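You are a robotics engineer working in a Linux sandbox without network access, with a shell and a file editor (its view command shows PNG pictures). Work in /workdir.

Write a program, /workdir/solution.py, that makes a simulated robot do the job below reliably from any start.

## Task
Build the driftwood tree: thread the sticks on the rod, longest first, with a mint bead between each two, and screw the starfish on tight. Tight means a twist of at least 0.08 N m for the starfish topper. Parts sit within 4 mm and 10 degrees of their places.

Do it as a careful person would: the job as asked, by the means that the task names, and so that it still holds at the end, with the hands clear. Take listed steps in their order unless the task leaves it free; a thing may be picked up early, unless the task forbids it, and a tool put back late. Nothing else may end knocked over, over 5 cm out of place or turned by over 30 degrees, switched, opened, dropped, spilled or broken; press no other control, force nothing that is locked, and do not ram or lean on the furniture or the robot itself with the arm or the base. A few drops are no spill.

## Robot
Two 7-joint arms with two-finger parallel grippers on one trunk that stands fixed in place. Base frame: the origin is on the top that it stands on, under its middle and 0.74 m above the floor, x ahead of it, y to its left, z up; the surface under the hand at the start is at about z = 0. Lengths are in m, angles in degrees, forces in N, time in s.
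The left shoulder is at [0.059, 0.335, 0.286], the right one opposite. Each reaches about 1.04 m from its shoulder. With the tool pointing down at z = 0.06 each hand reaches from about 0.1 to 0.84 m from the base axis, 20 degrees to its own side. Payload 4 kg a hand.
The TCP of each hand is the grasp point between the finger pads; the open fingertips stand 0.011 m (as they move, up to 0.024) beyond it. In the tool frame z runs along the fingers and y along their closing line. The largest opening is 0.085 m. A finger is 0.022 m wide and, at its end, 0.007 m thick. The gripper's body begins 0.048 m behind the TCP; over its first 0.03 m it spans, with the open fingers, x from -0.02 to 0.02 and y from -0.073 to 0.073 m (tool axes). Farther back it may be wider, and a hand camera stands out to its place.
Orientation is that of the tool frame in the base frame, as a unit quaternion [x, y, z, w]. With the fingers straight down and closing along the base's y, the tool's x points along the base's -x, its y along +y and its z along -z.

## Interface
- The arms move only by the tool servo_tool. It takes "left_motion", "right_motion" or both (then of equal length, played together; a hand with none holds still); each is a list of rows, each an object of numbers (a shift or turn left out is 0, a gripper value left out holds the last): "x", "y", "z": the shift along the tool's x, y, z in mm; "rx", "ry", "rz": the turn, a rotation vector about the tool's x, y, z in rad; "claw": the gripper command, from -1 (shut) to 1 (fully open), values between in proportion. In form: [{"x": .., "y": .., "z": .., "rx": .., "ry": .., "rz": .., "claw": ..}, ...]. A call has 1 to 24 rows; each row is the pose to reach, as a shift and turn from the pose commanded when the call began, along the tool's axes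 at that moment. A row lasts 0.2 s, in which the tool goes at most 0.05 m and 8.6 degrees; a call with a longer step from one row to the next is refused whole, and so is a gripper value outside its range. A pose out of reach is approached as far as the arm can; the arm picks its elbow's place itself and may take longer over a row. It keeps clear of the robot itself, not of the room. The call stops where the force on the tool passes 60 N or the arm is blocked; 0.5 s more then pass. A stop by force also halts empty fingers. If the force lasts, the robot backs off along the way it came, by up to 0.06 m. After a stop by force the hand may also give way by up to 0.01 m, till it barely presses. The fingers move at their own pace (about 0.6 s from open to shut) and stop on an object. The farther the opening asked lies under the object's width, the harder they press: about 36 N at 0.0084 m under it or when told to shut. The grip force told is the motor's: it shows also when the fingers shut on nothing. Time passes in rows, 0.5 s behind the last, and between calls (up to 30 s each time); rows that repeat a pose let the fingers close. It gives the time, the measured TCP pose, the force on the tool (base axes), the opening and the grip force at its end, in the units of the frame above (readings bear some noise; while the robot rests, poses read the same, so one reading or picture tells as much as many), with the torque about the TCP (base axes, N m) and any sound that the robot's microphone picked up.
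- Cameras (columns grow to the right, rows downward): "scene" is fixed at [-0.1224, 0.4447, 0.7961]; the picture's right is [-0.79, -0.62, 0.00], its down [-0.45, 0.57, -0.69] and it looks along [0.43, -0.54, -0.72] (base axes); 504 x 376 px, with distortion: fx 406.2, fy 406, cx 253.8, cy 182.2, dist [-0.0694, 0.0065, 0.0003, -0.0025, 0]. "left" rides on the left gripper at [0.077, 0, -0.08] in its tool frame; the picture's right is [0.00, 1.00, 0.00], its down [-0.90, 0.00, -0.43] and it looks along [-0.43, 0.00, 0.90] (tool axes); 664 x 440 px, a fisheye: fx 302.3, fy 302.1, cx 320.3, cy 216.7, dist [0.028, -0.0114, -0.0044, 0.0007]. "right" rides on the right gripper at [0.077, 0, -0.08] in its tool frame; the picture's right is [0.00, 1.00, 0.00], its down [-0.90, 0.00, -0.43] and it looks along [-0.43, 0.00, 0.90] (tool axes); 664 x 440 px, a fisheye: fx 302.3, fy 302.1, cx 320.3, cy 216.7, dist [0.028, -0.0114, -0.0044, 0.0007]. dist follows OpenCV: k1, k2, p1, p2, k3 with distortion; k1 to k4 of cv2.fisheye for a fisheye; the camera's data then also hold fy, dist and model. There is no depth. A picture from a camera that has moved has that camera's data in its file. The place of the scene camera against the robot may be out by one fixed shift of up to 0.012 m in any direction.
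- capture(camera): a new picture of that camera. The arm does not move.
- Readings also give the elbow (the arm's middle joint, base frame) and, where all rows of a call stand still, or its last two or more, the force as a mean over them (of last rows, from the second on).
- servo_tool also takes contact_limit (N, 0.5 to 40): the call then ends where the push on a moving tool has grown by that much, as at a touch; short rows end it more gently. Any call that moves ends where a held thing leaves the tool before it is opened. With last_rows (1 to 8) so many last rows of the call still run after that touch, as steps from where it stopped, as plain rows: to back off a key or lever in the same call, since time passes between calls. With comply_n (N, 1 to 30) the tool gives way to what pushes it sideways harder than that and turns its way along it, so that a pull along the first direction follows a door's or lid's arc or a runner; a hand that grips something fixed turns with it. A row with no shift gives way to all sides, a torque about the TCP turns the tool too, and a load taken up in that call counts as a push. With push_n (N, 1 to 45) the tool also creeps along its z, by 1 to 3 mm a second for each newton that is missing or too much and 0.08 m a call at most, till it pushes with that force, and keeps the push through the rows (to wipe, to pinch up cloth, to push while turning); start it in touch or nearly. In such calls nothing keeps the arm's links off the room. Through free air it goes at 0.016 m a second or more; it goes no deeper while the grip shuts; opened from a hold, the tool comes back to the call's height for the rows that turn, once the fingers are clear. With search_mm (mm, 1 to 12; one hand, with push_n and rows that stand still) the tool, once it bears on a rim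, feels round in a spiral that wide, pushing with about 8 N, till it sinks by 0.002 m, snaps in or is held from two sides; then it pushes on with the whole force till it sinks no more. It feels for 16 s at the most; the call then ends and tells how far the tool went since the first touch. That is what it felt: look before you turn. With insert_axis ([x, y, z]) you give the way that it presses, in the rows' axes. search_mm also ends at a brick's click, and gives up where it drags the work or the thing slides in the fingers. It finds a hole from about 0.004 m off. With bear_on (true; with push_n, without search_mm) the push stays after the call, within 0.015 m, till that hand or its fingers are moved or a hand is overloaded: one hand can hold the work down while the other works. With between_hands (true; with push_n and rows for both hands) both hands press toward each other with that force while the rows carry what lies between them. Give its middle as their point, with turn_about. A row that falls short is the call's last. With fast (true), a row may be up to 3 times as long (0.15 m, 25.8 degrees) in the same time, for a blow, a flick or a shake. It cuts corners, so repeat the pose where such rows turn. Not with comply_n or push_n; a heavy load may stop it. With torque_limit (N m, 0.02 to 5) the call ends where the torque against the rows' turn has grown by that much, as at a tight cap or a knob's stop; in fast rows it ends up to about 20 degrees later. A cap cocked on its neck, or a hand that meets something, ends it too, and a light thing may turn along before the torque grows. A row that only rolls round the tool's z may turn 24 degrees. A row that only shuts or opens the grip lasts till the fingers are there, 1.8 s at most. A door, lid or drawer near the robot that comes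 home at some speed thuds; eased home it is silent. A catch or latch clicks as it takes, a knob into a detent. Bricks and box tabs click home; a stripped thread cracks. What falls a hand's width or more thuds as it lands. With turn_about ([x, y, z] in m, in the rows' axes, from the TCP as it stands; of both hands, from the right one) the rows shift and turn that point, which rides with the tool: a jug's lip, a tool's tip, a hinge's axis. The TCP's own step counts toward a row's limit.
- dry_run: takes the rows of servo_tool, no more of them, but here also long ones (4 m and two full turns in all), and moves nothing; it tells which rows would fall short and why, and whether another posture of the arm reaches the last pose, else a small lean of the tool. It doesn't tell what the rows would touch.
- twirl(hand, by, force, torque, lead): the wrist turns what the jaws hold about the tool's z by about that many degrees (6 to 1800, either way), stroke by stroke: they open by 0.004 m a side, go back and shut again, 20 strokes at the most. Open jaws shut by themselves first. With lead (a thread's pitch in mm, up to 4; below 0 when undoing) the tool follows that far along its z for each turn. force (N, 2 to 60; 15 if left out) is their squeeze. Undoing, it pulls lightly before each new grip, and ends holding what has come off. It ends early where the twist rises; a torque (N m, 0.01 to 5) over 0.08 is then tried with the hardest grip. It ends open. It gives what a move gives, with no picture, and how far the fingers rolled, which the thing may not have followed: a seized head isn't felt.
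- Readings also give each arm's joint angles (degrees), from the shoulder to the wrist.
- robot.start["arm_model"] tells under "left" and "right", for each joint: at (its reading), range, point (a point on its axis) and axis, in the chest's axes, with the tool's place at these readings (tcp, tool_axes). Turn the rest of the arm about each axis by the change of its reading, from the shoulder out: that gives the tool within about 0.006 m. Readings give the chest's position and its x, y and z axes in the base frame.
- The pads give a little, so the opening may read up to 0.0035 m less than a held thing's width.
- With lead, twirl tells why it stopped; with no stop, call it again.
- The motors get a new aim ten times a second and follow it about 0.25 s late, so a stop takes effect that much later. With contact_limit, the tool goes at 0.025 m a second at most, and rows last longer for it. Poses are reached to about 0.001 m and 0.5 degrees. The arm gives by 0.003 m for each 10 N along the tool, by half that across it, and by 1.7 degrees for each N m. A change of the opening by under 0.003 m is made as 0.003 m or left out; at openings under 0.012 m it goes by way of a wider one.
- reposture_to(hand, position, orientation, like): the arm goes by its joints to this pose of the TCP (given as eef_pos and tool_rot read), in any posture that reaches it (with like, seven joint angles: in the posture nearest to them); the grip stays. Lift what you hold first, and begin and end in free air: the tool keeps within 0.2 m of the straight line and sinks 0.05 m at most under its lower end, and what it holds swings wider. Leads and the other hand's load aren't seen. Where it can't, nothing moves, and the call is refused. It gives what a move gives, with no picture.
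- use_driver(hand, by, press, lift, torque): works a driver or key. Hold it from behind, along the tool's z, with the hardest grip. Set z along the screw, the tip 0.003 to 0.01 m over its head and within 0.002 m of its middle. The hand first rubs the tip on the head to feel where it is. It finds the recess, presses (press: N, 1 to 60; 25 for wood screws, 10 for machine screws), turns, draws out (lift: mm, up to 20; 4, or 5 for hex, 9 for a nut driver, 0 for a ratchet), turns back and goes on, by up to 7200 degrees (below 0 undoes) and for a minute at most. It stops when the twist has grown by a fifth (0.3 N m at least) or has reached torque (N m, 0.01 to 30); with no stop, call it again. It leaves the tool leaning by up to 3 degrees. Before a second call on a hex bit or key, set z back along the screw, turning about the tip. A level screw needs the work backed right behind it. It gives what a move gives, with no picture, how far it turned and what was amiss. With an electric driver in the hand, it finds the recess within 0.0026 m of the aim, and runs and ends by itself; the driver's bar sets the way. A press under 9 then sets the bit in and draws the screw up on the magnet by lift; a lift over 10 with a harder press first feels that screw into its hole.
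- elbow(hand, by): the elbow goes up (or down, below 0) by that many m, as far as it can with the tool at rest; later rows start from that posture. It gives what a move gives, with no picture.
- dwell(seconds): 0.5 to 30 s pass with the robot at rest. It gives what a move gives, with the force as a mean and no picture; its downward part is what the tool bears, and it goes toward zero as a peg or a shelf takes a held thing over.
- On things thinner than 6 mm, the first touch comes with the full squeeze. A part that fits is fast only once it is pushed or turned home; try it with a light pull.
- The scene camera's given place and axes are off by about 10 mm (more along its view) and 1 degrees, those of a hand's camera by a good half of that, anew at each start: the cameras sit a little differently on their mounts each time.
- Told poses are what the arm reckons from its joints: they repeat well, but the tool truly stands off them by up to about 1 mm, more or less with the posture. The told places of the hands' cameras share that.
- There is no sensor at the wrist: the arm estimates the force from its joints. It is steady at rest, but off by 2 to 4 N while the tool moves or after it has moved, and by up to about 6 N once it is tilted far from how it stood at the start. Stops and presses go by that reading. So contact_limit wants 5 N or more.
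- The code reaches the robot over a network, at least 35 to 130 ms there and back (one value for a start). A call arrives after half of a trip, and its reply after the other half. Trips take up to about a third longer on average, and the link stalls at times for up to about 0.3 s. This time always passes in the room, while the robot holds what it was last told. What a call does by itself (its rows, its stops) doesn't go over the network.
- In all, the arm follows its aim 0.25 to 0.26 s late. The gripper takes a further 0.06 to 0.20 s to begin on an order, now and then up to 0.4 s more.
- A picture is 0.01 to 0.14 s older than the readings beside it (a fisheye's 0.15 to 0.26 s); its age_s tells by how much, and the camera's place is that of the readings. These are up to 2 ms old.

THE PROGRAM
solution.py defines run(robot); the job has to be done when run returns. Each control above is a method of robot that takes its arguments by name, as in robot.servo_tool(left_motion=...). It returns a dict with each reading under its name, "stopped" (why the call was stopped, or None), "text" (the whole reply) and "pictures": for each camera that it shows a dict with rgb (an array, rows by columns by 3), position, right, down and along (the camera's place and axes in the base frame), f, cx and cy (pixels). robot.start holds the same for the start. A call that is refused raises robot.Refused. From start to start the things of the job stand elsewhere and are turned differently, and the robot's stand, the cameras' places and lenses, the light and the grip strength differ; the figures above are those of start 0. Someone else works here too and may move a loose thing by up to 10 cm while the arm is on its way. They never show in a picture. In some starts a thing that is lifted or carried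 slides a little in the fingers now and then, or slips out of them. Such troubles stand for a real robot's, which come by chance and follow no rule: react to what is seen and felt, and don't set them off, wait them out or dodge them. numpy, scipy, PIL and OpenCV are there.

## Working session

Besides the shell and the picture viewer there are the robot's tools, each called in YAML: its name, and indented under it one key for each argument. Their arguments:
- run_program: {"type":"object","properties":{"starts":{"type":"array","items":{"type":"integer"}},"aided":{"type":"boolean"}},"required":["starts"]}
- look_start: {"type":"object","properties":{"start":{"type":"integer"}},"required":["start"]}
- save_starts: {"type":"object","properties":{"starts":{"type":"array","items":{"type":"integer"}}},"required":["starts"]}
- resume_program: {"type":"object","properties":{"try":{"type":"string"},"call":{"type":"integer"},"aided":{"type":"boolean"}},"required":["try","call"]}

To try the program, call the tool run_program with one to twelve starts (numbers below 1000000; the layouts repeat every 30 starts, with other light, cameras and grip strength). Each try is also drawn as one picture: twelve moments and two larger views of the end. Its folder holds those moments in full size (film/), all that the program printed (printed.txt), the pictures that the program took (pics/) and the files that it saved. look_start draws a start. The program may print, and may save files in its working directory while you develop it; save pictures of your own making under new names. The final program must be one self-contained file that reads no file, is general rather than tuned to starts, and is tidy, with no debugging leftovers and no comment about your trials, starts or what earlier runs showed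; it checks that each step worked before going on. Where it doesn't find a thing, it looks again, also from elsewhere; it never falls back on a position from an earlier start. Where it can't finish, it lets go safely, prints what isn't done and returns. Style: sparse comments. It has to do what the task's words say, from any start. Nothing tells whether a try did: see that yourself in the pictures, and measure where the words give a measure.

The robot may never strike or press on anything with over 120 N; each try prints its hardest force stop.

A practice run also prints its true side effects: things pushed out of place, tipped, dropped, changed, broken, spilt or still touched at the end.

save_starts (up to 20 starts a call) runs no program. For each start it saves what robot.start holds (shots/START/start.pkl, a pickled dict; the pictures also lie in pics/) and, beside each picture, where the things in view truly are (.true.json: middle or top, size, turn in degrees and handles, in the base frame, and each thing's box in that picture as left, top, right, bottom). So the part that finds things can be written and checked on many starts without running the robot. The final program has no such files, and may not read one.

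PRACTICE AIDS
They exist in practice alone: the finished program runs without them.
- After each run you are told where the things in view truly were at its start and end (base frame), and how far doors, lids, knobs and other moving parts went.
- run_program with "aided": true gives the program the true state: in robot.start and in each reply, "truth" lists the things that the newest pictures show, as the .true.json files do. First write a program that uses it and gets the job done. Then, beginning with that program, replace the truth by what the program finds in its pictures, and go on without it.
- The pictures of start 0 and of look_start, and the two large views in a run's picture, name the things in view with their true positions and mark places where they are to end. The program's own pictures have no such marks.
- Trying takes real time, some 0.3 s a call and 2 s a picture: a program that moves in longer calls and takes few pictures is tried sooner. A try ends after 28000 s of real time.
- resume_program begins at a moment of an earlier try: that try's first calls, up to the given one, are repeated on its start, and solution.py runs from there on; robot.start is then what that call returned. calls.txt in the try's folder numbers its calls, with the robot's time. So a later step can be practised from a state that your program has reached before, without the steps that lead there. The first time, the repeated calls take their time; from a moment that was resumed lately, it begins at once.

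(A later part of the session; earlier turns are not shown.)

```bash
cd /workdir; ls; wc -l src/*; cat mk.sh; cat src/a_geom.py
```

```text
__pycache__
dev
mk.sh
pics
runs
shots
solution.py
src
src_v1
start0
view
  146 src/a_geom.py
  497 src/b_see.py
  104 src/c_arm.py
  132 src/d_bench.py
  486 src/e_job.py
   60 src/z_debug.py
 1425 total
#!/bin/bash
cd /workdir
cat src/a_geom.py src/b_see.py src/c_arm.py src/d_bench.py src/e_job.py > solution.py
[ "$1" = final ] || cat src/z_debug.py >> solution.py
python3 -m py_compile solution.py && wc -l solution.py
"""Builds the driftwood tree: sticks and beads onto the rod, then the starfish."""
import functools
import itertools
import time
from dataclasses import dataclass, replace

import cv2
import numpy as np
from scipy.optimize import least_squares
from scipy.spatial.transform import Rotation

# The kit, in metres. FAN is each stick's turn in the leaflet's view from above.
BOARD_SIZE, BOARD_TOP = (0.26, 0.68), 0.012
FOOT_SIZE, FOOT_TOP, ROD_TOP = 0.11, 0.052, 0.218
STICK_LENGTHS = (0.190, 0.165, 0.140, 0.115, 0.090, 0.065)
STICK_WIDTH, STICK_HEIGHT = 0.025, 0.013
BEAD_WIDTH, BEAD_HEIGHT = 0.022, 0.016
BEAD_SIZE = (BEAD_WIDTH, BEAD_WIDTH, BEAD_HEIGHT)
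HOLE, STUD = 0.008, 0.0105  # the parts' bore; the length of the rod's thinner, threaded end
STAR_SIZE = (0.054, 0.016, 0.064)
STAR_TIPS = ((0.054, 0.012), (0.035, -0.018))  # span and height of its side arms' and lower arms' tips
PEG_AT, PEG_TOP = np.array([0.06, -0.115]), 0.02
LEAFLET_LEAN = 27
FAN = (8, -24, 20, -10, 28, -6)

# The robot. A pose is x, y, z of the TCP, then yaw (the heading from the camera
# to the fingers), lean (above 0 the camera is low) and roll, in degrees.
SIDES = {"left": 1, "right": -1}
UPPER_ARM, FOREARM, HAND = 0.4208, 0.3143, 0.3095
PAD_HALF, SLACK, HOVER = 0.011, 0.014, 0.07
CAMERA_AT = np.array([0.077, 0.0, -0.08])
REACH = np.array([1, 1, 1, 0.003, 0.004, 0.004])  # about how far the hand sweeps per unit of a pose
CAMERA_AXES = Rotation.from_euler("xyz", [-25.5, 0, 90], degrees=True).as_matrix()
UP = np.array([0.0, 0.0, 1.0])
FINGERS_DOWN = np.diag([-1.0, 1.0, -1.0])
TRIES = 8


class Trouble(Exception):
    """A step did not work."""


def wrap(angle, period=360.0):
    return (angle + period / 2) % period - period / 2


def unit(v):
    return v / np.linalg.norm(v, axis=-1, keepdims=True)


def heading(yaw):
    return np.array([np.cos(np.radians(yaw)), np.sin(np.radians(yaw)), 0.0])


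def bearing(v):
    return float(np.degrees(np.arctan2(v[1], v[0])))


def turned(yaw, pitch=0.0, roll=0.0):
    return Rotation.from_euler("ZYX", [yaw, pitch, roll], degrees=True).as_matrix()


def tool_axes(pose):
    angles = np.asarray(pose, float)[..., 3:] * [1, -1, 1]
    return Rotation.from_euler("ZYX", angles, degrees=True).as_matrix() @ FINGERS_DOWN


def pose_from(position, axes):
    angles = Rotation.from_matrix(axes @ FINGERS_DOWN).as_euler("ZYX", degrees=True)
    return np.r_[position, angles * [1, -1, 1]]


def pose_with(tool_point, place, yaw, lean, roll=0.0):
    """The pose that brings a point of the tool to a place."""
    pose = np.r_[place, yaw, lean, roll].astype(float)
    pose[:3] -= tool_axes(pose) @ tool_point
    return pose


def shifted(pose, by):
    return np.r_[pose[:3] + by, pose[3:]]


def finger_tip(width):
    return np.sqrt(0.057 ** 2 - (width / 2 - 0.006) ** 2) - 0.033


def hand_balls(width):
    """Balls (x, y, z, radius) that cover the hand, in the tool frame."""
    half, tip = 500 * width, 1000 * finger_tip(width)
    balls = [(-43, 0, -104, 25), (86, -9, -103, 20), (86, 9, -103, 20), (55, 0, -112, 14)]
    balls += [(58, y, -155, 28) for y in (-22, 22)]
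    balls += [(0, y, z, 22) for y in (-28, 0, 28) for z in (-68, -90)]
    balls += [(0, 0, z, 47) for z in (-130, -170, -215, -260, -310)]
    for s in (1, -1):
        balls += [(x, s * (half + 3.5), tip - 3.5, 4) for x in (-8, 0, 8)]
        balls += [(x, s * (half + 7), tip - back, 7.5) for x in (-5, 5) for back in (12, 23, 35)]
        for x in (-7, 7):
            balls += [(x, s * (half + 12), tip - 49, 10), (x, s * (half + 25), tip - 52, 10),
                      (x, s * (38 + 0.55 * half), tip - 70, 11), (x, s * (53 + 0.25 * half), -70, 12)]
    return np.array(balls) / 1000


def shoulder_of(side):
    return np.array([0.06, 0.33 * side, 0.2858])


def arm_posture(side, poses):
    """Elbow, wrist and joint angles for each pose, with the elbow up."""
    axes = tool_axes(poses)
    shoulder = shoulder_of(side)
    wrist = poses[:, :3] - HAND * axes[:, :, 2]
    span = np.linalg.norm(wrist - shoulder, axis=1, keepdims=True)
    out = (wrist - shoulder) / span
    hinge = unit(np.cross(UP, out))
    along = np.minimum((UPPER_ARM ** 2 - FOREARM ** 2 + span ** 2) / (2 * span * UPPER_ARM), 1)
    upper = along * out + np.sqrt(1 - along ** 2) * np.cross(out, hinge)
    elbow = shoulder + UPPER_ARM * upper
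    fore = unit(wrist - elbow)
    t = np.stack([np.cross(hinge, fore), hinge, fore], 1) @ axes
    joints = [-side * np.arctan2(out[:, 1], out[:, 0]),
              np.arctan2((upper * np.cross(hinge, UP)).sum(1), upper[:, 2]),
              np.zeros(len(poses)),
              np.arccos(np.clip((upper * fore).sum(1), -1, 1)),
              side * np.arctan2(t[:, 1, 2], t[:, 0, 2]),
              np.arccos(np.clip(t[:, 2, 2], -1, 1)),
              side * np.arctan2(-t[:, 2, 1], t[:, 2, 0])]
    return elbow, wrist, np.degrees(joints).T


def joint_room(joints):
    """How far postures are from the ends of a comfortable range, in degrees."""
    j = abs(joints.T)
    return np.min([88 - j[0], 3 * (141 - j[3]), j[3] - 35, 155 - j[4], 2 * (j[5] - 10), 114 - j[5], 135 - j[6]], 0)


def box_gaps(balls, boxes):
    """The least gap between each set of balls (sets, balls, 4) and the boxes (centre, axes, size)."""
    gaps = np.full(len(balls), np.inf)
    for centre, axes, size in boxes:
        over = abs((balls[..., :3] - centre) @ axes) - np.asarray(size) / 2
        gap = np.linalg.norm(np.maximum(over, 0), axis=-1) + np.minimum(over.max(-1), 0)
        gaps = np.minimum(gaps, (gap - balls[..., 3]).min(-1))
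    return gaps
```

```bash
cd /workdir; cat src/b_see.py
```

```text
@dataclass(eq=False)
class Part:
    """A part's box: x runs along it, z along its hole. It is sure when seen to rest upright on the ground."""
    kind: str
    centre: np.ndarray
    axes: np.ndarray
    size: tuple
    sure: bool = True

    @property
    def box(self):
        return self.centre, self.axes, self.size

    @property
    def yaw(self):
        return bearing(self.axes[:, 0])

    @property
    def upright(self):
        return abs(self.axes[2, 2]) > 0.97

    @property
    def top(self):
        return self.centre + self.axes[:, 2] * self.size[2] / 2

    @property
    def bottom(self):
        return self.centre - self.axes[:, 2] * self.size[2] / 2

    @property
    def balls(self):
        radius = max(self.size[1:]) / 2
        reach = max(0.0, self.size[0] / 2 - radius)
        spots = np.linspace(-reach, reach, 1 + int(np.ceil(reach / 0.008)))
        return np.array([[*(self.centre + s * self.axes[:, 0]), radius] for s in spots])

    def in_tool(self, pose):
        axes = tool_axes(pose)
        return replace(self, centre=axes.T @ (self.centre - pose[:3]), axes=axes.T @ self.axes)

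    def in_room(self, pose):
        axes = tool_axes(pose)
        return replace(self, centre=pose[:3] + axes @ self.centre, axes=axes @ self.axes)

    def carrier(self, centre, axes):
        """For a part in the tool frame, the hand's pose that gives it this centre and these axes."""
        tool = axes @ self.axes.T
        return pose_from(centre - tool @ self.centre, tool)


class View:
    """A hand camera's picture. The arm's measured mount corrects the camera's told place."""

    def __init__(self, picture, arm):
        self.picture, self.arm = picture, arm
        self.width = arm.width
        self.told = np.array([picture["right"], picture["down"], picture["along"]], float).T
        tool = self.told @ CAMERA_AXES.T
        self.pose = pose_from(np.array(picture["position"]) - tool @ CAMERA_AT, tool)
        rgb = np.array(picture["rgb"], np.float32)
        rgb[..., 0] += 4 * np.clip(rgb[..., 0] - 247, 0, None)  # clipped red was brighter still
        smooth = np.log(cv2.GaussianBlur(rgb, (0, 0), 0.8) + 4)
        # Brightness, redness and blueness, all as logarithms.
        self.tones = np.dstack([np.log(rgb.mean(2) + 12), smooth[..., 0] - smooth[..., 1], smooth[..., 2] - smooth[..., 1]])

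    @property
    def origin(self):
        return np.array(self.picture["position"]) + self.told @ self.arm.mount[:3]

    @property
    def axes(self):
        return self.told @ Rotation.from_rotvec(self.arm.mount[3:]).as_matrix()

    def stretch(self, angle):
        return 1 + sum(k * angle ** (2 * i + 2) for i, k in enumerate(self.picture["dist"]))

    def pixels(self, points):
        p = self.picture
        c = (points - self.origin) @ self.axes
        radius = np.hypot(c[..., :1], c[..., 1:2]) + 1e-12
        angle = np.minimum(np.arctan2(radius, c[..., 2:]), 1.4)
        return [p["cx"], p["cy"]] + c[..., :2] / radius * angle * self.stretch(angle) * [p["f"], p["fy"]]

    def rays(self, pixels):
        p = self.picture
        flat = (pixels - np.array([p["cx"], p["cy"]])) / [p["f"], p["fy"]]
        angle = radius = np.linalg.norm(flat, axis=-1, keepdims=True) + 1e-12
        for _ in range(6):
            angle = radius / self.stretch(angle)
        return np.concatenate([np.sin(angle) * flat / radius, np.cos(angle)], -1) @ self.axes.T

    def on_level(self, point, z):
        """Where the line of sight through a point meets a height."""
        ray = point - self.origin
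        return self.origin + ray * (z - self.origin[2]) / ray[2]

    def sample(self, image, points, outside=0.0):
        uv = self.pixels(points).astype(np.float32)
        return cv2.remap(image, uv[..., 0], uv[..., 1], cv2.INTER_LINEAR, borderValue=outside)

    def unhidden(self):
        """1 where the picture shows the room, 0 on the fingers and outside the lens."""
        p = self.picture
        mask = np.zeros(self.tones.shape[:2], np.float32)
        cv2.circle(mask, (int(p["cx"]), int(p["cy"])), int(1.08 * p["f"]), 1, -1)
        balls = hand_balls(self.width)
        balls = balls[balls[:, 2] > -0.075]
        centres = self.pose[:3] + balls[:, :3] @ tool_axes(self.pose).T
        radii = p["f"] * (balls[:, 3] + 0.003) / np.linalg.norm(centres - self.origin, axis=1)
        for (u, v), radius in zip(self.pixels(centres), radii):
            cv2.circle(mask, (int(u), int(v)), int(radius), 0, -1)
        return mask

    def clear_of(self, boxes):
        """Like unhidden, but also 0 where the picture shows one of the boxes."""
        rows, cols = self.unhidden.shape
        rays = self.rays(np.dstack(np.meshgrid(np.arange(0.5, cols, 2), np.arange(0.5, rows, 2))))
        clear = np.ones(rays.shape[:2], np.float32)
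        for centre, axes, size in boxes:
            ends = [((centre - self.origin) @ axes + way * np.array(size) / 2) / (rays @ axes + 1e-12) for way in (1, -1)]
            clear *= np.minimum(*ends).max(-1).clip(0) > np.maximum(*ends).min(-1)
        return self.unhidden * cv2.resize(clear, (cols, rows))

    def balance(self, middle):
        """Makes the tones relative to the board's."""
        points = grid([*middle, BOARD_TOP], BOARD_SIZE[0] / 2 - 0.015, BOARD_SIZE[1] / 2 - 0.015, 0.004)
        shown = self.sample(self.unhidden, points) > 0.99
        shown &= abs(points[..., :2] - middle).max(-1) > FOOT_SIZE / 2 + 0.015
        tones = self.sample(self.tones, points)[shown]
        if len(tones) > 200:
            yellow = tones[:, 1] + tones[:, 2]
            self.arm.board_tone = np.median(tones[abs(yellow - np.percentile(yellow, 30)) < 0.05], 0)
        self.tones = self.tones - self.arm.board_tone.astype(np.float32)
        return self


def grid(centre, half_x, half_y, step, axes=np.eye(3)):
    """Points of a plane; x runs along the columns."""
    x, y = (np.arange(-round(half / step), round(half / step) + 1) * step for half in (half_x, half_y))
    return np.asarray(centre) + x[None, :, None] * axes[:, 0] + y[:, None, None] * axes[:, 1]


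def summit(score, points, at=None):
    """The point of a grid where a score peaks, between the cells."""
    row, col = at or np.array(np.unravel_index(score[1:-1, 1:-1].argmax(), score[1:-1, 1:-1].shape)) + 1
    point = points[row, col].copy()
    for r, c in ((1, 0), (0, 1)):
        before, peak, after = score[row - r, col - c], score[row, col], score[row + r, col + c]
        offset = (after - before) / (2 * max(2 * peak - before - after, 1e-9))
        point += np.clip(offset, -1, 1) * (points[row + r, col + c] - points[row, col])
    return point, float(score[row, col])


def disc_contrast(image, radius):
    """How much darker than its rim a disc (radius in cells) is, everywhere."""
    reach = int(1.5 * radius) + 1
    far = np.hypot(*np.mgrid[-reach:reach + 1, -reach:reach + 1]) / radius
    used = (far > 0.4) & (far < 1.5)
    kernel = np.clip((far - 1) / 0.15, -1, 1)
    kernel = (kernel - kernel[used].mean()) * used
    return cv2.filter2D(image, -1, 2 * kernel / abs(kernel).sum())


def find_foot(view):
    """The middle of the slate's top: a square, darker and bluer than what lies on its four sides."""
    step = 0.002
    points = grid([0.35, 0, FOOT_TOP], 0.28, 0.4, step)
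    tones = view.sample(view.tones, points)
    shown = view.sample(view.unhidden, points)
    side = round(FOOT_SIZE / step)

    def contrast(image):
        sides = [np.roll(cv2.blur(image, size), way * (side // 2 + 10), axis)
                 for axis, size in enumerate(((side, 19), (19, side))) for way in (1, -1)]
        return np.clip(cv2.blur(image, (side, side)) - np.max(sides, 0), 0, None)

    score = np.sqrt(contrast(tones[..., 2]) * contrast(-tones[..., 0])) * (cv2.blur(shown, (side + 10,) * 2) > 0.99)
    centre, sureness = summit(score, points)
    if sureness < 0.2:
        return None
    for yaw in (0, 90):
        edges = []
        for way in (turned(yaw), turned(yaw + 180)):
            strip = grid(centre + way[:, 0] * FOOT_SIZE / 2, 0.014, 0.03, 0.00025, way)
            profile = view.sample(view.tones, strip).mean(0) @ [1, 0, -1]
            rise = np.convolve(np.gradient(profile), np.hanning(9), "same")
            weight = np.clip(rise - rise.max() / 2, 0, None)
            # Where the camera sees a side wall, that edge is not the top's.
            if (view.origin - centre) @ way[:, 0] < FOOT_SIZE / 2:
                edges.append(weight @ strip.mean(0) / weight.sum() - way[:, 0] * FOOT_SIZE / 2)
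        centre = np.mean(edges, 0)
    return centre


def find_rod_tip(view, near):
    step = 0.0002
    points = grid([*near, ROD_TOP], 0.008, 0.008, step)
    score = -disc_contrast(view.sample(view.tones, points)[..., 0], 0.0028 / step)
    return summit(score[25:-25, 25:-25], points[25:-25, 25:-25])


def ramp(value, low, high):
    return np.clip((value - low) / (high - low), 0, 1)


def likeness(kind, tones):
    """How much tones look like a kind of part, or like the starfish's brass socket."""
    light, red, blue = np.moveaxis(tones, -1, 0)
    if kind == "stick":
        colour = ramp(blue, 0.02, 0.08) * ramp(blue, 0.26, 0.2) * ramp(red, -0.17, -0.11) * ramp(red, 0.08, 0.04)
    elif kind == "bead":
        colour = ramp(1.5 * red + blue, -0.08, -0.22) * ramp(blue, 0, 0.06)
    elif kind == "starfish":
        colour = ramp(red, 0.13, 0.3)
    else:
        colour = ramp(red + blue, -0.08, -0.3) * ramp(blue, -0.1, -0.25)
    return colour * ramp(light, -1.6, -1.3)


def find_holes(view, centre, half_x, half_y, z=BOARD_TOP + STICK_HEIGHT):
    """Dark round spots on a level, each with whether mint lies round it."""
    step = 0.0005
    points = grid([*centre, z], half_x + 0.01, half_y + 0.01, step)
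    tones = view.sample(view.tones, points)
    shown = view.sample(view.unhidden, points) > 0.99
    score = disc_contrast(tones[..., 0], HOLE / 2 / step)
    peaks = (score == cv2.dilate(score, np.ones((21, 21)))) & (score > 0.15)
    turns = np.linspace(0, 2 * np.pi, 16, endpoint=False)
    ring = np.round(0.0065 / step * np.array([np.sin(turns), np.cos(turns)])).astype(int)
    holes = []
    for row, col in np.argwhere(peaks[20:-20, 20:-20]) + 20:
        rim = tones[row + ring[0], col + ring[1]]
        dark = tones[row - 3:row + 4, col - 3:col + 4, 0].mean()
        light = np.median(rim[:, 0])
        if shown[row + ring[0], col + ring[1]].all() and rim[:, 0].min() - dark > max(0.3, 0.6 * (light - dark)):
            holes.append((summit(score, points, (row, col))[0], bool(np.median(rim[:, 1]) < -0.12)))
    return holes


def hole_near(view, part, reach):
    """A point on the line of sight to a part's hole, even from low down, or None."""
    step = 0.0004
    sight = unit(view.origin - part.top)
    across = unit(np.cross(part.axes[:, 2], sight))
    squash = max(sight @ part.axes[:, 2], 0.3)
    points = grid(part.top, 0.014, reach / squash + 0.008, step, np.c_[across, np.cross(sight, across) * squash])
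    light = view.sample(view.tones, points)[..., 0]
    soft = cv2.blur(light, (5, 5))
    rim = np.min([np.roll(soft, np.round(16 * heading(a)[:2]).astype(int), (0, 1)) for a in range(0, 360, 45)], 0)
    score = disc_contrast(light, HOLE / 2 / step) * (cv2.dilate(rim - soft, np.ones((7, 7))) > 0.15)
    point, contrast = summit(score[18:-18, 18:-18], points[18:-18, 18:-18])
    return point if contrast > 0.15 else None


def still_there(view, part):
    if part.kind == "stick":
        hole = hole_near(view, part, 0.004)
        return hole is not None and abs(hole - part.top)[2] < 0.002
    tones = view.sample(view.tones, grid(part.centre + 0.003 * part.axes[:, 2], 0.005, 0.005, 0.001))
    return likeness(part.kind, tones).mean() > 0.4


def adjust(arm, sightings, heights):
    """Fits the camera's mount and some points of known height to sightings (view, point's index, pixel)."""
    def misses(x):
        arm.mount = x[:6] / 1000
        points = x[6:].reshape(-1, 3) / 1000
        seen = [view.pixels(points[[k for v, k, _ in sightings if v is view]]) for view in views]
        return np.r_[(np.concatenate(seen) - wanted).ravel(), x[:6] / 25, (points[:, 2] - heights) * 500]

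    views = list(dict.fromkeys(view for view, _, _ in sightings))
    wanted = np.array([v.pixels(point) for view in views for v, _, point in sightings if v is view])
    guess = [np.mean([point for _, i, point in sightings if i == k], 0) for k in range(len(heights))]
    fit = least_squares(misses, 1000 * np.r_[arm.mount, np.ravel(guess)], loss="soft_l1", f_scale=0.4)
    error = float(np.median(abs(misses(fit.x)[:wanted.size])))
    return fit.x[6:].reshape(-1, 3) / 1000, error


def calibrate(arm, views):
    """Measures the camera's mount and the rod's place from views over the rod and over the parts."""
    def feet():
        found = [(view, 0, find_foot(view)) for view in views]
        return [s for s in found if s[2] is not None and abs(s[2] - s[0].origin)[:2].max() < FOOT_SIZE / 2]

    if len(feet()) < 3:
        raise Trouble(f"the {arm.name} camera does not show the slate foot")
    points, error = adjust(arm, feet(), [FOOT_TOP])
    for reach in (0.018, 0.006):
        sightings, points = feet(), [np.r_[points[0, :2], FOOT_TOP]]
        for view in views:
            for hole, mint in find_holes(view, points[0][:2], BOARD_SIZE[0] / 2 - 0.01, BOARD_SIZE[1] / 2):
                hole = view.on_level(hole, BOARD_TOP + (BEAD_HEIGHT if mint else STICK_HEIGHT))
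                if unit(view.origin - hole)[2] < 0.74:
                    continue
                apart = np.linalg.norm(np.array(points) - hole, axis=1)
                if apart.min() > reach:
                    points.append(hole)
                sightings.append((view, int(apart.argmin()) if apart.min() <= reach else len(apart), hole))
        points, error = adjust(arm, sightings, np.array(points)[:, 2])
    tips = [find_rod_tip(view, points[0, :2]) for view, index, _ in sightings if index == 0]
    tips = [tip[:2] for tip, sureness in tips if sureness > 0.05]
    if error > 1 or not tips:
        raise Trouble(f"the {arm.name} camera's views of the rod do not agree")
    arm.rod = np.mean(tips + [points[0, :2]], 0)


def fit_stick(view, centre, length=None):
    """The stick that lies round a point, or None."""
    step = 0.002
    wood = np.where(view.unhidden > 0, likeness("stick", view.tones), np.float32("nan"))

    def ridge(yaw, half):
        strip = view.sample(wood, grid(centre, half, 0.024, step, turned(yaw)), np.nan)
        middle = strip[9:16].mean(0)
        return strip, middle - strip[:3].mean(0), middle - strip[-3:].mean(0)

    def strength(yaw, half):
        _, left, right = ridge(yaw, half)
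        return np.nansum(np.fmin(left, right)) / len(left)

    yaw = max(range(0, 180, 4), key=lambda a: strength(a, 0.05))
    height = strength(yaw, 0.026)
    if height < 0.35:
        return None
    along, across = np.arange(-55, 56) * step, np.arange(-10, 11) * step
    for _ in range(3):
        strip, left, right = ridge(yaw, along[-1])
        rise = np.fmax(left, right) - height / 2
        ends = []
        for run in (rise[55:], rise[55::-1]):
            end = np.nancumsum(run).argmax()
            if end < 52 and np.isfinite(run[end:end + 3]).all():
                ends.append((end + 0.5) * step)
        whole = len(ends) == 2 and np.ptp(ends) < 0.014
        measured = length or (sum(ends) if whole else 2 * min(ends, default=0.06))
        weight = np.clip((strip[2:-2] - strip[9:16].mean(0)) / height + 0.75, 0, 0.5)
        used = (abs(along) < measured / 2 - 0.005) & (abs(along) > 0.008) & (weight.sum(0) > 1)
        if used.sum() > 8:
            line = np.polyfit(np.r_[along[used], 0], np.r_[across @ weight[:, used] / weight[:, used].sum(0), 0], 1)
            yaw += np.degrees(np.arctan(line[0]))
    size = min(STICK_LENGTHS, key=lambda size: abs(size - measured))
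    return Part("stick", centre, turned(yaw), (size, STICK_WIDTH, STICK_HEIGHT), sure=whole)


def flat_parts(view, middle, centre, half_x, half_y, length=None):
    """The sticks and beads in an area that lie with their holes up."""
    parts = []
    for hole, mint in find_holes(view, centre, half_x, half_y):
        ground = ground_under(hole, middle)
        if mint:
            centre = view.on_level(hole, ground + BEAD_HEIGHT) - UP * BEAD_HEIGHT / 2
            parts.append(Part("bead", centre, np.eye(3), BEAD_SIZE))
        else:
            parts.append(fit_stick(view, view.on_level(hole, ground + STICK_HEIGHT) - UP * STICK_HEIGHT / 2, length))
    return [part for part in parts if part]


def ground_under(point, middle):
    off = abs(point[:2] - middle)
    if off.max() < FOOT_SIZE / 2:
        return FOOT_TOP
    return BOARD_TOP if (off < np.array(BOARD_SIZE) / 2).all() else 0.0


def find_leaflet(views, middle):
    """The box of the leaflet, from its white lower edge on the table behind the board."""
    points = grid([middle[0] + 0.175, middle[1], 0], 0.04, 0.36, 0.001)[::5]
    edge = []
    for view in views:
        white = view.sample(view.tones, points)[..., 2] > 0.1
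        shown = view.sample(view.unhidden, points).min(1) > 0.99
        first = np.cumsum(0.5 - white, axis=1).argmax(1)
        edge += [points[row, first[row]] for row in np.flatnonzero(shown & (first < white.shape[1] - 10))]
    if len(edge) < 40:
        raise Trouble("the leaflet is not in view")
    x, y = np.array(edge)[:, :2].T
    lines = itertools.product(np.arange(-0.1, 0.1, 0.004), np.arange(x.min(), x.max(), 0.001))
    on = max((abs(x - x0 - slope * (y - middle[1])) < 0.002 for slope, x0 in lines), key=np.sum)
    line = np.polyfit(y[on], x[on], 1)
    low, high = np.percentile(y[on], (0.5, 99.5))
    axes = turned(-np.degrees(np.arctan(line[0])), LEAFLET_LEAN)
    foot = np.array([np.polyval(line, (low + high) / 2), (low + high) / 2, 0])
    return foot + axes @ [0.02, 0, 0.15], axes, (0.04, high - low + 0.03, 0.3)


def filling(part):
    """Balls that fill a part round its middle, and which of them are brass."""
    if part.kind == "stick":
        end = 500 * part.size[0] - 6
        balls = [(x, y, 0, 6.5) for x in np.linspace(-end, end, int(end / 3)) for y in (-5, 5)]
    elif part.kind == "bead":
        balls = [(*(out * heading(a)[:2]), z, radius) for a in range(0, 360, 30)
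                 for out, z, radius in ((3, 0, 8), (6.2, 4.5, 3.5), (6.2, -4.5, 3.5))]
    else:
        balls = [(s * np.sin(a), 0, 3.6 + s * np.cos(a), min(7.0, 1.5 + 0.26 * (27 - s)))
                 for a in np.radians(range(0, 360, 72)) for s in (3, 7, 11, 14, 17, 19.5, 22, 24, 25.5, 27)]
    socket = [(*(4.3 * heading(a)[:2]), z, 3) for a in range(0, 360, 45) for z in (-29, -25.5, -22, -18.5, -15)]
    filled = np.array(balls + socket * (part.kind == "starfish")) / 1000
    return filled, np.arange(len(filled)) >= len(balls)


def sight_of(part, view, clear):
    """Rays round a part; for each, whether it is clear, and how much the picture is like the part and like brass."""
    half = max(part.size) / 2 + 0.014
    points = grid(part.centre, half, half, half / 46, np.linalg.svd([part.centre - view.origin])[2][::-1].T)
    tones = view.sample(view.tones, points)
    shown = view.sample(clear, points) > 0.99
    brass = likeness("socket", tones) * shown * (part.kind == "starfish")
    return view.origin, unit(points - view.origin), shown, np.maximum(likeness(part.kind, tones) * shown, brass), brass


def fit_outline(part, sights, placing, guesses):
    """The part placed so that its outline fits the sights best, and the share of it that doesn't fit.

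    placing maps a list of numbers to a centre and axes.
    """
    balls, socket = filling(part)

    def gaps(x, origin, rays):
        centre, axes = placing(x)
        to = centre + balls[:, :3] @ axes.T - origin
        return np.sqrt(abs((to ** 2).sum(1) - (rays @ to.T) ** 2)) - balls[:, 3]

    def misses(x, samples, soft):
        out = []
        for origin, rays, alike, brass in samples:
            gap = gaps(x, origin, rays)
            out += [0.5 - 0.5 * np.tanh(gap.min(1) / soft) - alike,
                    brass * (0.5 + 0.5 * np.tanh(gap[:, socket].min(1, initial=1) / soft))]
        return np.concatenate(out)

    rough = [(origin, rays[::3, ::3][shown[::3, ::3]], *(cv2.blur(m, (5, 5))[::3, ::3][shown[::3, ::3]] for m in masks))
             for origin, rays, shown, *masks in sights]
    soft = 0.001 + max(part.size) / 40
    fits = [least_squares(misses, guess, args=(rough, soft), method="lm", ftol=1e-3) for guess in guesses]
    x = min(fits, key=lambda fit: fit.cost).x
    fine = []
    for origin, rays, shown, alike, brass in sights:
        used = shown & (gaps(x, origin, rays).min(-1) < np.where(alike > 0.5, 0.012, 0.004))
        fine.append((origin, rays[used], alike[used], brass[used]))
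    area = sum(alike.sum() for _, _, alike, _ in fine)
    if area < 20:
        return part, np.inf
    best = least_squares(misses, x, args=(fine, soft / 3), method="lm", ftol=1e-4)
    centre, axes = placing(best.x)
    return replace(part, centre=centre, axes=axes), 2 * best.cost / area


def spot(part, looks, middle, leaflet):
    """Roughly where the looks (view, mask) agree on a part's colour and size, or None."""
    step = 0.004
    images = [np.dstack([likeness(part.kind, view.tones) * clear, clear]) for view, clear in looks]
    cells = grid([0, 0, 0], part.size[0] / 2 + 0.024, part.size[0] / 2 + 0.024, step)
    kernels = {}
    for yaw in range(0, 180, 10):
        over = (abs(cells @ turned(yaw)) - np.array(part.size) / 2)[..., :2].max(-1)
        inside, rim = over < 0, (over > 0.006) & (over < 0.02)
        kernels[yaw] = inside / inside.sum() - rim / rim.sum()
    options = []
    for z in np.arange(0.008, 0.12 if part.kind == "stick" else 0.08, 0.008):
        points = grid([*middle, z], 0.3, 0.6, step)
        alike, shown = np.moveaxis(sum(view.sample(image, points) for (view, _), image in zip(looks, images)), -1, 0)
        depth, aside, _ = np.moveaxis((points - leaflet[0]) @ leaflet[1], -1, 0)
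        free = (depth < -leaflet[2][0] / 2 - 0.004) | (abs(aside) > leaflet[2][1] / 2)
        solid = ramp(alike / np.maximum(shown, 2), 0.5, 0.85) * free
        options += [(*summit(cv2.filter2D(solid, -1, kernel), points), yaw) for yaw, kernel in kernels.items()]
    centre, score, yaw = max(options, key=lambda option: option[1])
    return replace(part, centre=centre, axes=turned(yaw), sure=False) if score > 0.12 else None


def outline(part, looks, middle):
    """A roughly known part as it stands or lies, or None."""
    sights = [sight for sight in (sight_of(part, *look) for look in looks) if sight[3].sum() > 100]
    if len(sights) < 2:
        return None
    near = 1000 * part.centre
    turns = {"stick": [(part.yaw, pitch, 0) for pitch in (-20, 0, 20)],
             "bead": [(yaw, 0, 80) for yaw in range(0, 180, 45)],
             "starfish": [(yaw, 0, 70) for yaw in range(0, 360, 45)]}[part.kind]
    found, misfit = fit_outline(replace(part, sure=False), sights, lambda x: (x[:3] / 1000, turned(*x[3:])),
                                [[*near, *turn] for turn in turns])
    if part.kind == "bead":
        across = unit(np.cross(found.axes[:, 2], UP))
        found.axes = np.c_[across, np.cross(found.axes[:, 2], across), found.axes[:, 2]]
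    if part.kind == "starfish":
        grounds = {ground_under(part.centre + 0.017 * heading(a), middle) for a in range(45, 360, 90)}
        standing, miss = min((fit_outline(replace(part, sure=True), sights,
                                          lambda x, z=ground + part.size[2] / 2: (np.r_[x[:2] / 1000, z], turned(x[2])),
                                          [[*near[:2], yaw] for yaw in range(0, 180, 45)]) for ground in grounds),
                             key=lambda fit: fit[1])
        if miss < 1.3 * misfit or found.axes[2, 2] > 0.97:
            found, misfit = standing, miss
    TRACE("fit", None, found, misfit)
    return found if misfit < 0.6 else None
```

```bash
cd /workdir; cat src/c_arm.py src/d_bench.py
```

```text
class Link:
    """The robot and its newest readings."""

    def __init__(self, robot):
        self.robot = robot
        self.state = robot.start

    def call(self, control, **arguments):
        try:
            self.state = getattr(self.robot, control)(**arguments)
        except self.robot.Refused as refusal:
            raise Trouble(f"{control} was refused: {refusal}") from refusal
        return self.state


def steps(start, goal, stride, swing=6.5):
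    """Poses from start (left out) to goal, at most a stride and a swing apart."""
    change = goal - start
    count = int(max(1, np.ceil(np.linalg.norm(change[:3]) / stride), np.ceil(np.linalg.norm(change[3:]) / swing)))
    return start + change * np.arange(1, count + 1)[:, None] / count


class Arm:
    def __init__(self, link, name):
        self.link, self.name, self.side = link, name, SIDES[name]
        self.mount = np.zeros(6)
        self.board_tone = np.zeros(3)
        self.rod = None
        self.load = None

    def reading(self, key):
        return np.array(self.link.state[f"{self.name}_{key}"], float)

    @property
    def pose(self):
        return pose_from(self.reading("eef_pos"), Rotation.from_quat(self.reading("tool_rot")).as_matrix())

    @property
    def width(self):
        return float(self.reading("width"))

    def servo(self, rows, **options):
        """Plays rows and returns why they were stopped, or None."""
        return self.link.call("servo_tool", **{f"{self.name}_motion": rows}, **options)["stopped"]

    def follow(self, poses, **options):
        for batch in np.array_split(poses, -(-len(poses) // 24)):
            here = self.pose
            axes = tool_axes(here)
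            shifts = 1000 * (batch[:, :3] - here[:3]) @ axes
            turns = Rotation.from_matrix(axes.T @ tool_axes(batch)).as_rotvec()
            rows = [dict(zip(("x", "y", "z", "rx", "ry", "rz"), row)) for row in np.c_[shifts, turns].tolist()]
            stopped = self.servo(rows, **options)
            if stopped:
                return stopped
        return None

    def line(self, goal, stride=0.03, **options):
        here = self.pose
        return self.follow(steps(here, np.r_[goal[:3], here[3:] + wrap(goal[3:] - here[3:])], stride), **options)

    def lower(self, pose, stages):
        """Goes down to heights over a pose, each with its stride and contact limit. Tells if it was stopped."""
        return any(self.line(shifted(pose, UP * height), stride, contact_limit=limit)
                   for height, stride, limit in stages if self.pose[2] > pose[2] + height)

    def feel_for_hole(self, reach):
        self.servo([{}] * 3, push_n=5, search_mm=reach, insert_axis=(-UP @ tool_axes(self.pose)).tolist())

    def twist(self):
        return self.link.call("dwell", seconds=0.6)[f"{self.name}_torque"][2]

    @property
    def slipped(self):
        return self.width < 0.008 or "left the tool" in (self.link.state["stopped"] or "")

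    def check_grip(self):
        if self.slipped:
            kind, self.load = self.load.kind, None
            raise Trouble(f"the {kind} slipped out of the fingers")

    def let_go(self):
        self.open(self.width + SLACK)
        self.load = None

    def raise_elbow(self):
        """Undoes the elbow's drift; only for free air."""
        pose = self.pose
        joints = arm_posture(self.side, pose[None])[2][0]
        if abs(self.reading("joint angles") - joints).max() > 20:
            self.link.call("reposture_to", hand=self.name, position=pose[:3].tolist(),
                           orientation=self.reading("tool_rot").tolist(), like=joints.tolist())

    def open(self, width):
        self.servo([{"claw": float(min(1.0, width / 0.0425 - 1))}])

    def shut(self):
        self.servo([{"claw": -1.0}] * 2)

    def look(self):
        time.sleep(0.5)
        return View(self.link.robot.capture(camera=self.name)["pictures"][self.name], self)


def limb_box(a, b, width):
    along = unit(b - a)
    across = unit(np.cross(along, [0.3, 1.0, 0.1]))
    axes = np.c_[along, across, np.cross(along, across)]
    return (a + b) / 2, axes, (np.linalg.norm(b - a) + width, width, width)


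def arm_boxes(arm):
    pose, elbow = arm.pose, arm.reading("elbow")
    axes = tool_axes(pose)
    return [(pose[:3] + axes @ [0, 0, -0.03], axes, (0.04, 0.15, 0.11)),
            (pose[:3] + axes @ [0.025, 0, -0.21], axes, (0.17, 0.11, 0.26)),
            limb_box(elbow, pose[:3] - HAND * axes[:, 2], 0.14), limb_box(elbow, shoulder_of(arm.side), 0.14)]


def block(x, y, size_x, size_y, bottom, top):
    return np.array([x, y, (bottom + top) / 2]), np.eye(3), (size_x, size_y, top - bottom)


def padded(part):
    return part.centre, part.axes, np.add(part.size, [0.008, 0.012, 0.004])


class Bench:
    """What stands where, and the arms' ways between those things."""

    def __init__(self, arms):
        self.arms = arms
        self.middle = None
        self.leaflet = None
        self.loose = []
        self.doubts = []  # places where a part did not lie as it had seemed to
        self.built = 0

    @property
    def places(self):
        """The parts of the finished tree, from the bottom up."""
        parts, seat = [], FOOT_TOP
        for length, fan in zip(STICK_LENGTHS, FAN):
            layers = [("bead", BEAD_SIZE), ("stick", (length, STICK_WIDTH, STICK_HEIGHT))]
            for kind, size in layers if parts else layers[1:]:
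                parts.append(Part(kind, np.r_[self.middle, seat + size[2] / 2], turned(90 + fan), size))
                seat += size[2]
        return parts + [Part("starfish", np.r_[self.middle, ROD_TOP + STAR_SIZE[2] / 2], turned(90), STAR_SIZE)]

    def ground(self):
        return [block(0.3, 0, 3, 3, -0.5, 0), block(*self.middle, *BOARD_SIZE, 0, BOARD_TOP)]

    def tree(self, finished=False):
        layers = self.places[:-1][:None if finished else self.built]
        return [block(*self.middle, 0.008, 0.008, 0, ROD_TOP)] + [padded(part) for part in layers]

    def foot(self):
        return [block(*self.middle, FOOT_SIZE, FOOT_SIZE, 0, FOOT_TOP),
                block(*self.middle, FOOT_SIZE + 0.014, FOOT_SIZE + 0.014, 0, BOARD_TOP + 0.01)]

    def fixtures(self):
        """The peg on the board, the limits of the work space and the robot's stand."""
        x, y = self.middle
        return [block(*self.middle + PEG_AT, 0.008, 0.008, 0, PEG_TOP),
                block(x + 0.86, y, 1, 3, 0, 2), block(x, y - 1.14, 3, 1, 0, 2),
                block(0, 0, 0.09, 0.09, 0, 1), block(0, 0, 0.18, 0.12, 0, 0.12),
                block(0.06, 0.33, 0.1, 0.1, 0, 0.3), block(0.06, -0.33, 0.1, 0.1, 0, 0.3)]

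    def surroundings(self, but=None):
        return [part.box for part in self.loose if part is not but] + [self.leaflet] + self.fixtures()

    def obstacles(self, but=None, finished=False):
        return self.foot() + self.tree(finished) + self.surroundings(but)

    def other(self, arm):
        return self.arms[0] if arm is self.arms[1] else self.arms[1]

    def leeway(self, arm, poses, balls, boxes):
        """For each pose, the gap to the boxes (behind the fingers, also to the ground) and the room in the joints."""
        elbow, wrist, joints = arm_posture(arm.side, poses)
        hand = poses[:, None, :3] + balls[:, :3] @ tool_axes(poses).transpose(0, 2, 1)
        limbs = [elbow + t * (wrist - elbow) for t in (0, 0.25, 0.5, 0.75)] + [(2 * elbow + shoulder_of(arm.side)) / 3]
        centres = np.concatenate([hand, np.stack(limbs, 1)], 1)
        radii = np.broadcast_to(np.r_[balls[:, 3], [0.055] * len(limbs)][:, None], centres.shape[:2] + (1,))
        placed = np.concatenate([centres, radii], 2)
        body = placed[:, np.flatnonzero(balls[:, 2] < -0.06)]
        return np.minimum(box_gaps(placed, boxes), box_gaps(body, self.ground())), joint_room(joints)

    def route(self, arm, goal):
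        """Corners of a clear way from where the hand is to the goal."""
        start = arm.pose
        balls = hand_balls(arm.width)
        if arm.load is not None:
            balls = np.r_[balls, arm.load.balls]
        boxes = self.ground() + self.obstacles() + arm_boxes(self.other(arm))
        gaps, rooms = self.leeway(arm, np.array([start, goal]), balls, boxes)

        def clear(corners):
            poses = np.concatenate([steps(a, b, 0.012, 3.0) for a, b in zip(corners, corners[1:])])
            if joint_room(arm_posture(arm.side, poses)[2]).min() < min(0, rooms.min()) - 1:
                return False
            gone = np.cumsum(np.linalg.norm(np.diff(poses, axis=0, prepend=[start]) * REACH, axis=1))
            wanted = np.minimum(gaps[0] + 0.15 * gone, gaps[1] + 0.15 * (gone[-1] - gone)) - 0.004
            return (self.leeway(arm, poses, balls, boxes)[0] >= np.minimum(wanted, 0.018)).all()

        def length(corners):
            return np.linalg.norm(np.diff(corners, axis=0) * REACH, axis=1).sum()

        turn = wrap(goal[3] - start[3])
        ends = [np.r_[goal[:3], start[3] + t, goal[4:]] for t in (turn, turn - np.copysign(360, turn))]
        scatter = np.random.default_rng(0)
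        for spread in (0, 0.3, 0.6, 1, 1, 1):
            ways = []
            for end in ends:
                ways.append([start, end])
                for lift in (0, 0.03, 0.07) if spread == 0 else scatter.uniform(-0.15, 0.15, 60):
                    height = max(start[2], end[2]) + lift
                    up, over = (shifted(p, UP * max(0, height - p[2])) for p in (start, end))
                    via = (up + over) / 2 + spread * scatter.normal([0.04, 0, 0.06, 0, 0, 0], [0.09, 0.12, 0.08, 25, 22, 0])
                    ways += [[start, up, via, over, end], [start, up, via, end], [start, via, over, end]]
            for way in sorted(ways, key=length):
                if clear(way):
                    return way
        raise Trouble(f"the {arm.name} hand has no clear way")

    def travel(self, arm, goal):
        way = self.route(arm, goal)
        stride = 0.04 if arm.load is None else 0.025
        legs = [steps(a, b, stride) for a, b in zip(way, way[1:]) if not np.allclose(a, b)]
        stopped = arm.follow(np.concatenate(legs + [way[-1:]]))
        if stopped:
            raise Trouble(f"the {arm.name} hand was stopped: {stopped}")
        if np.linalg.norm(arm.pose[:3] - goal[:3]) > 0.008:
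            raise Trouble(f"the {arm.name} hand fell short")
```

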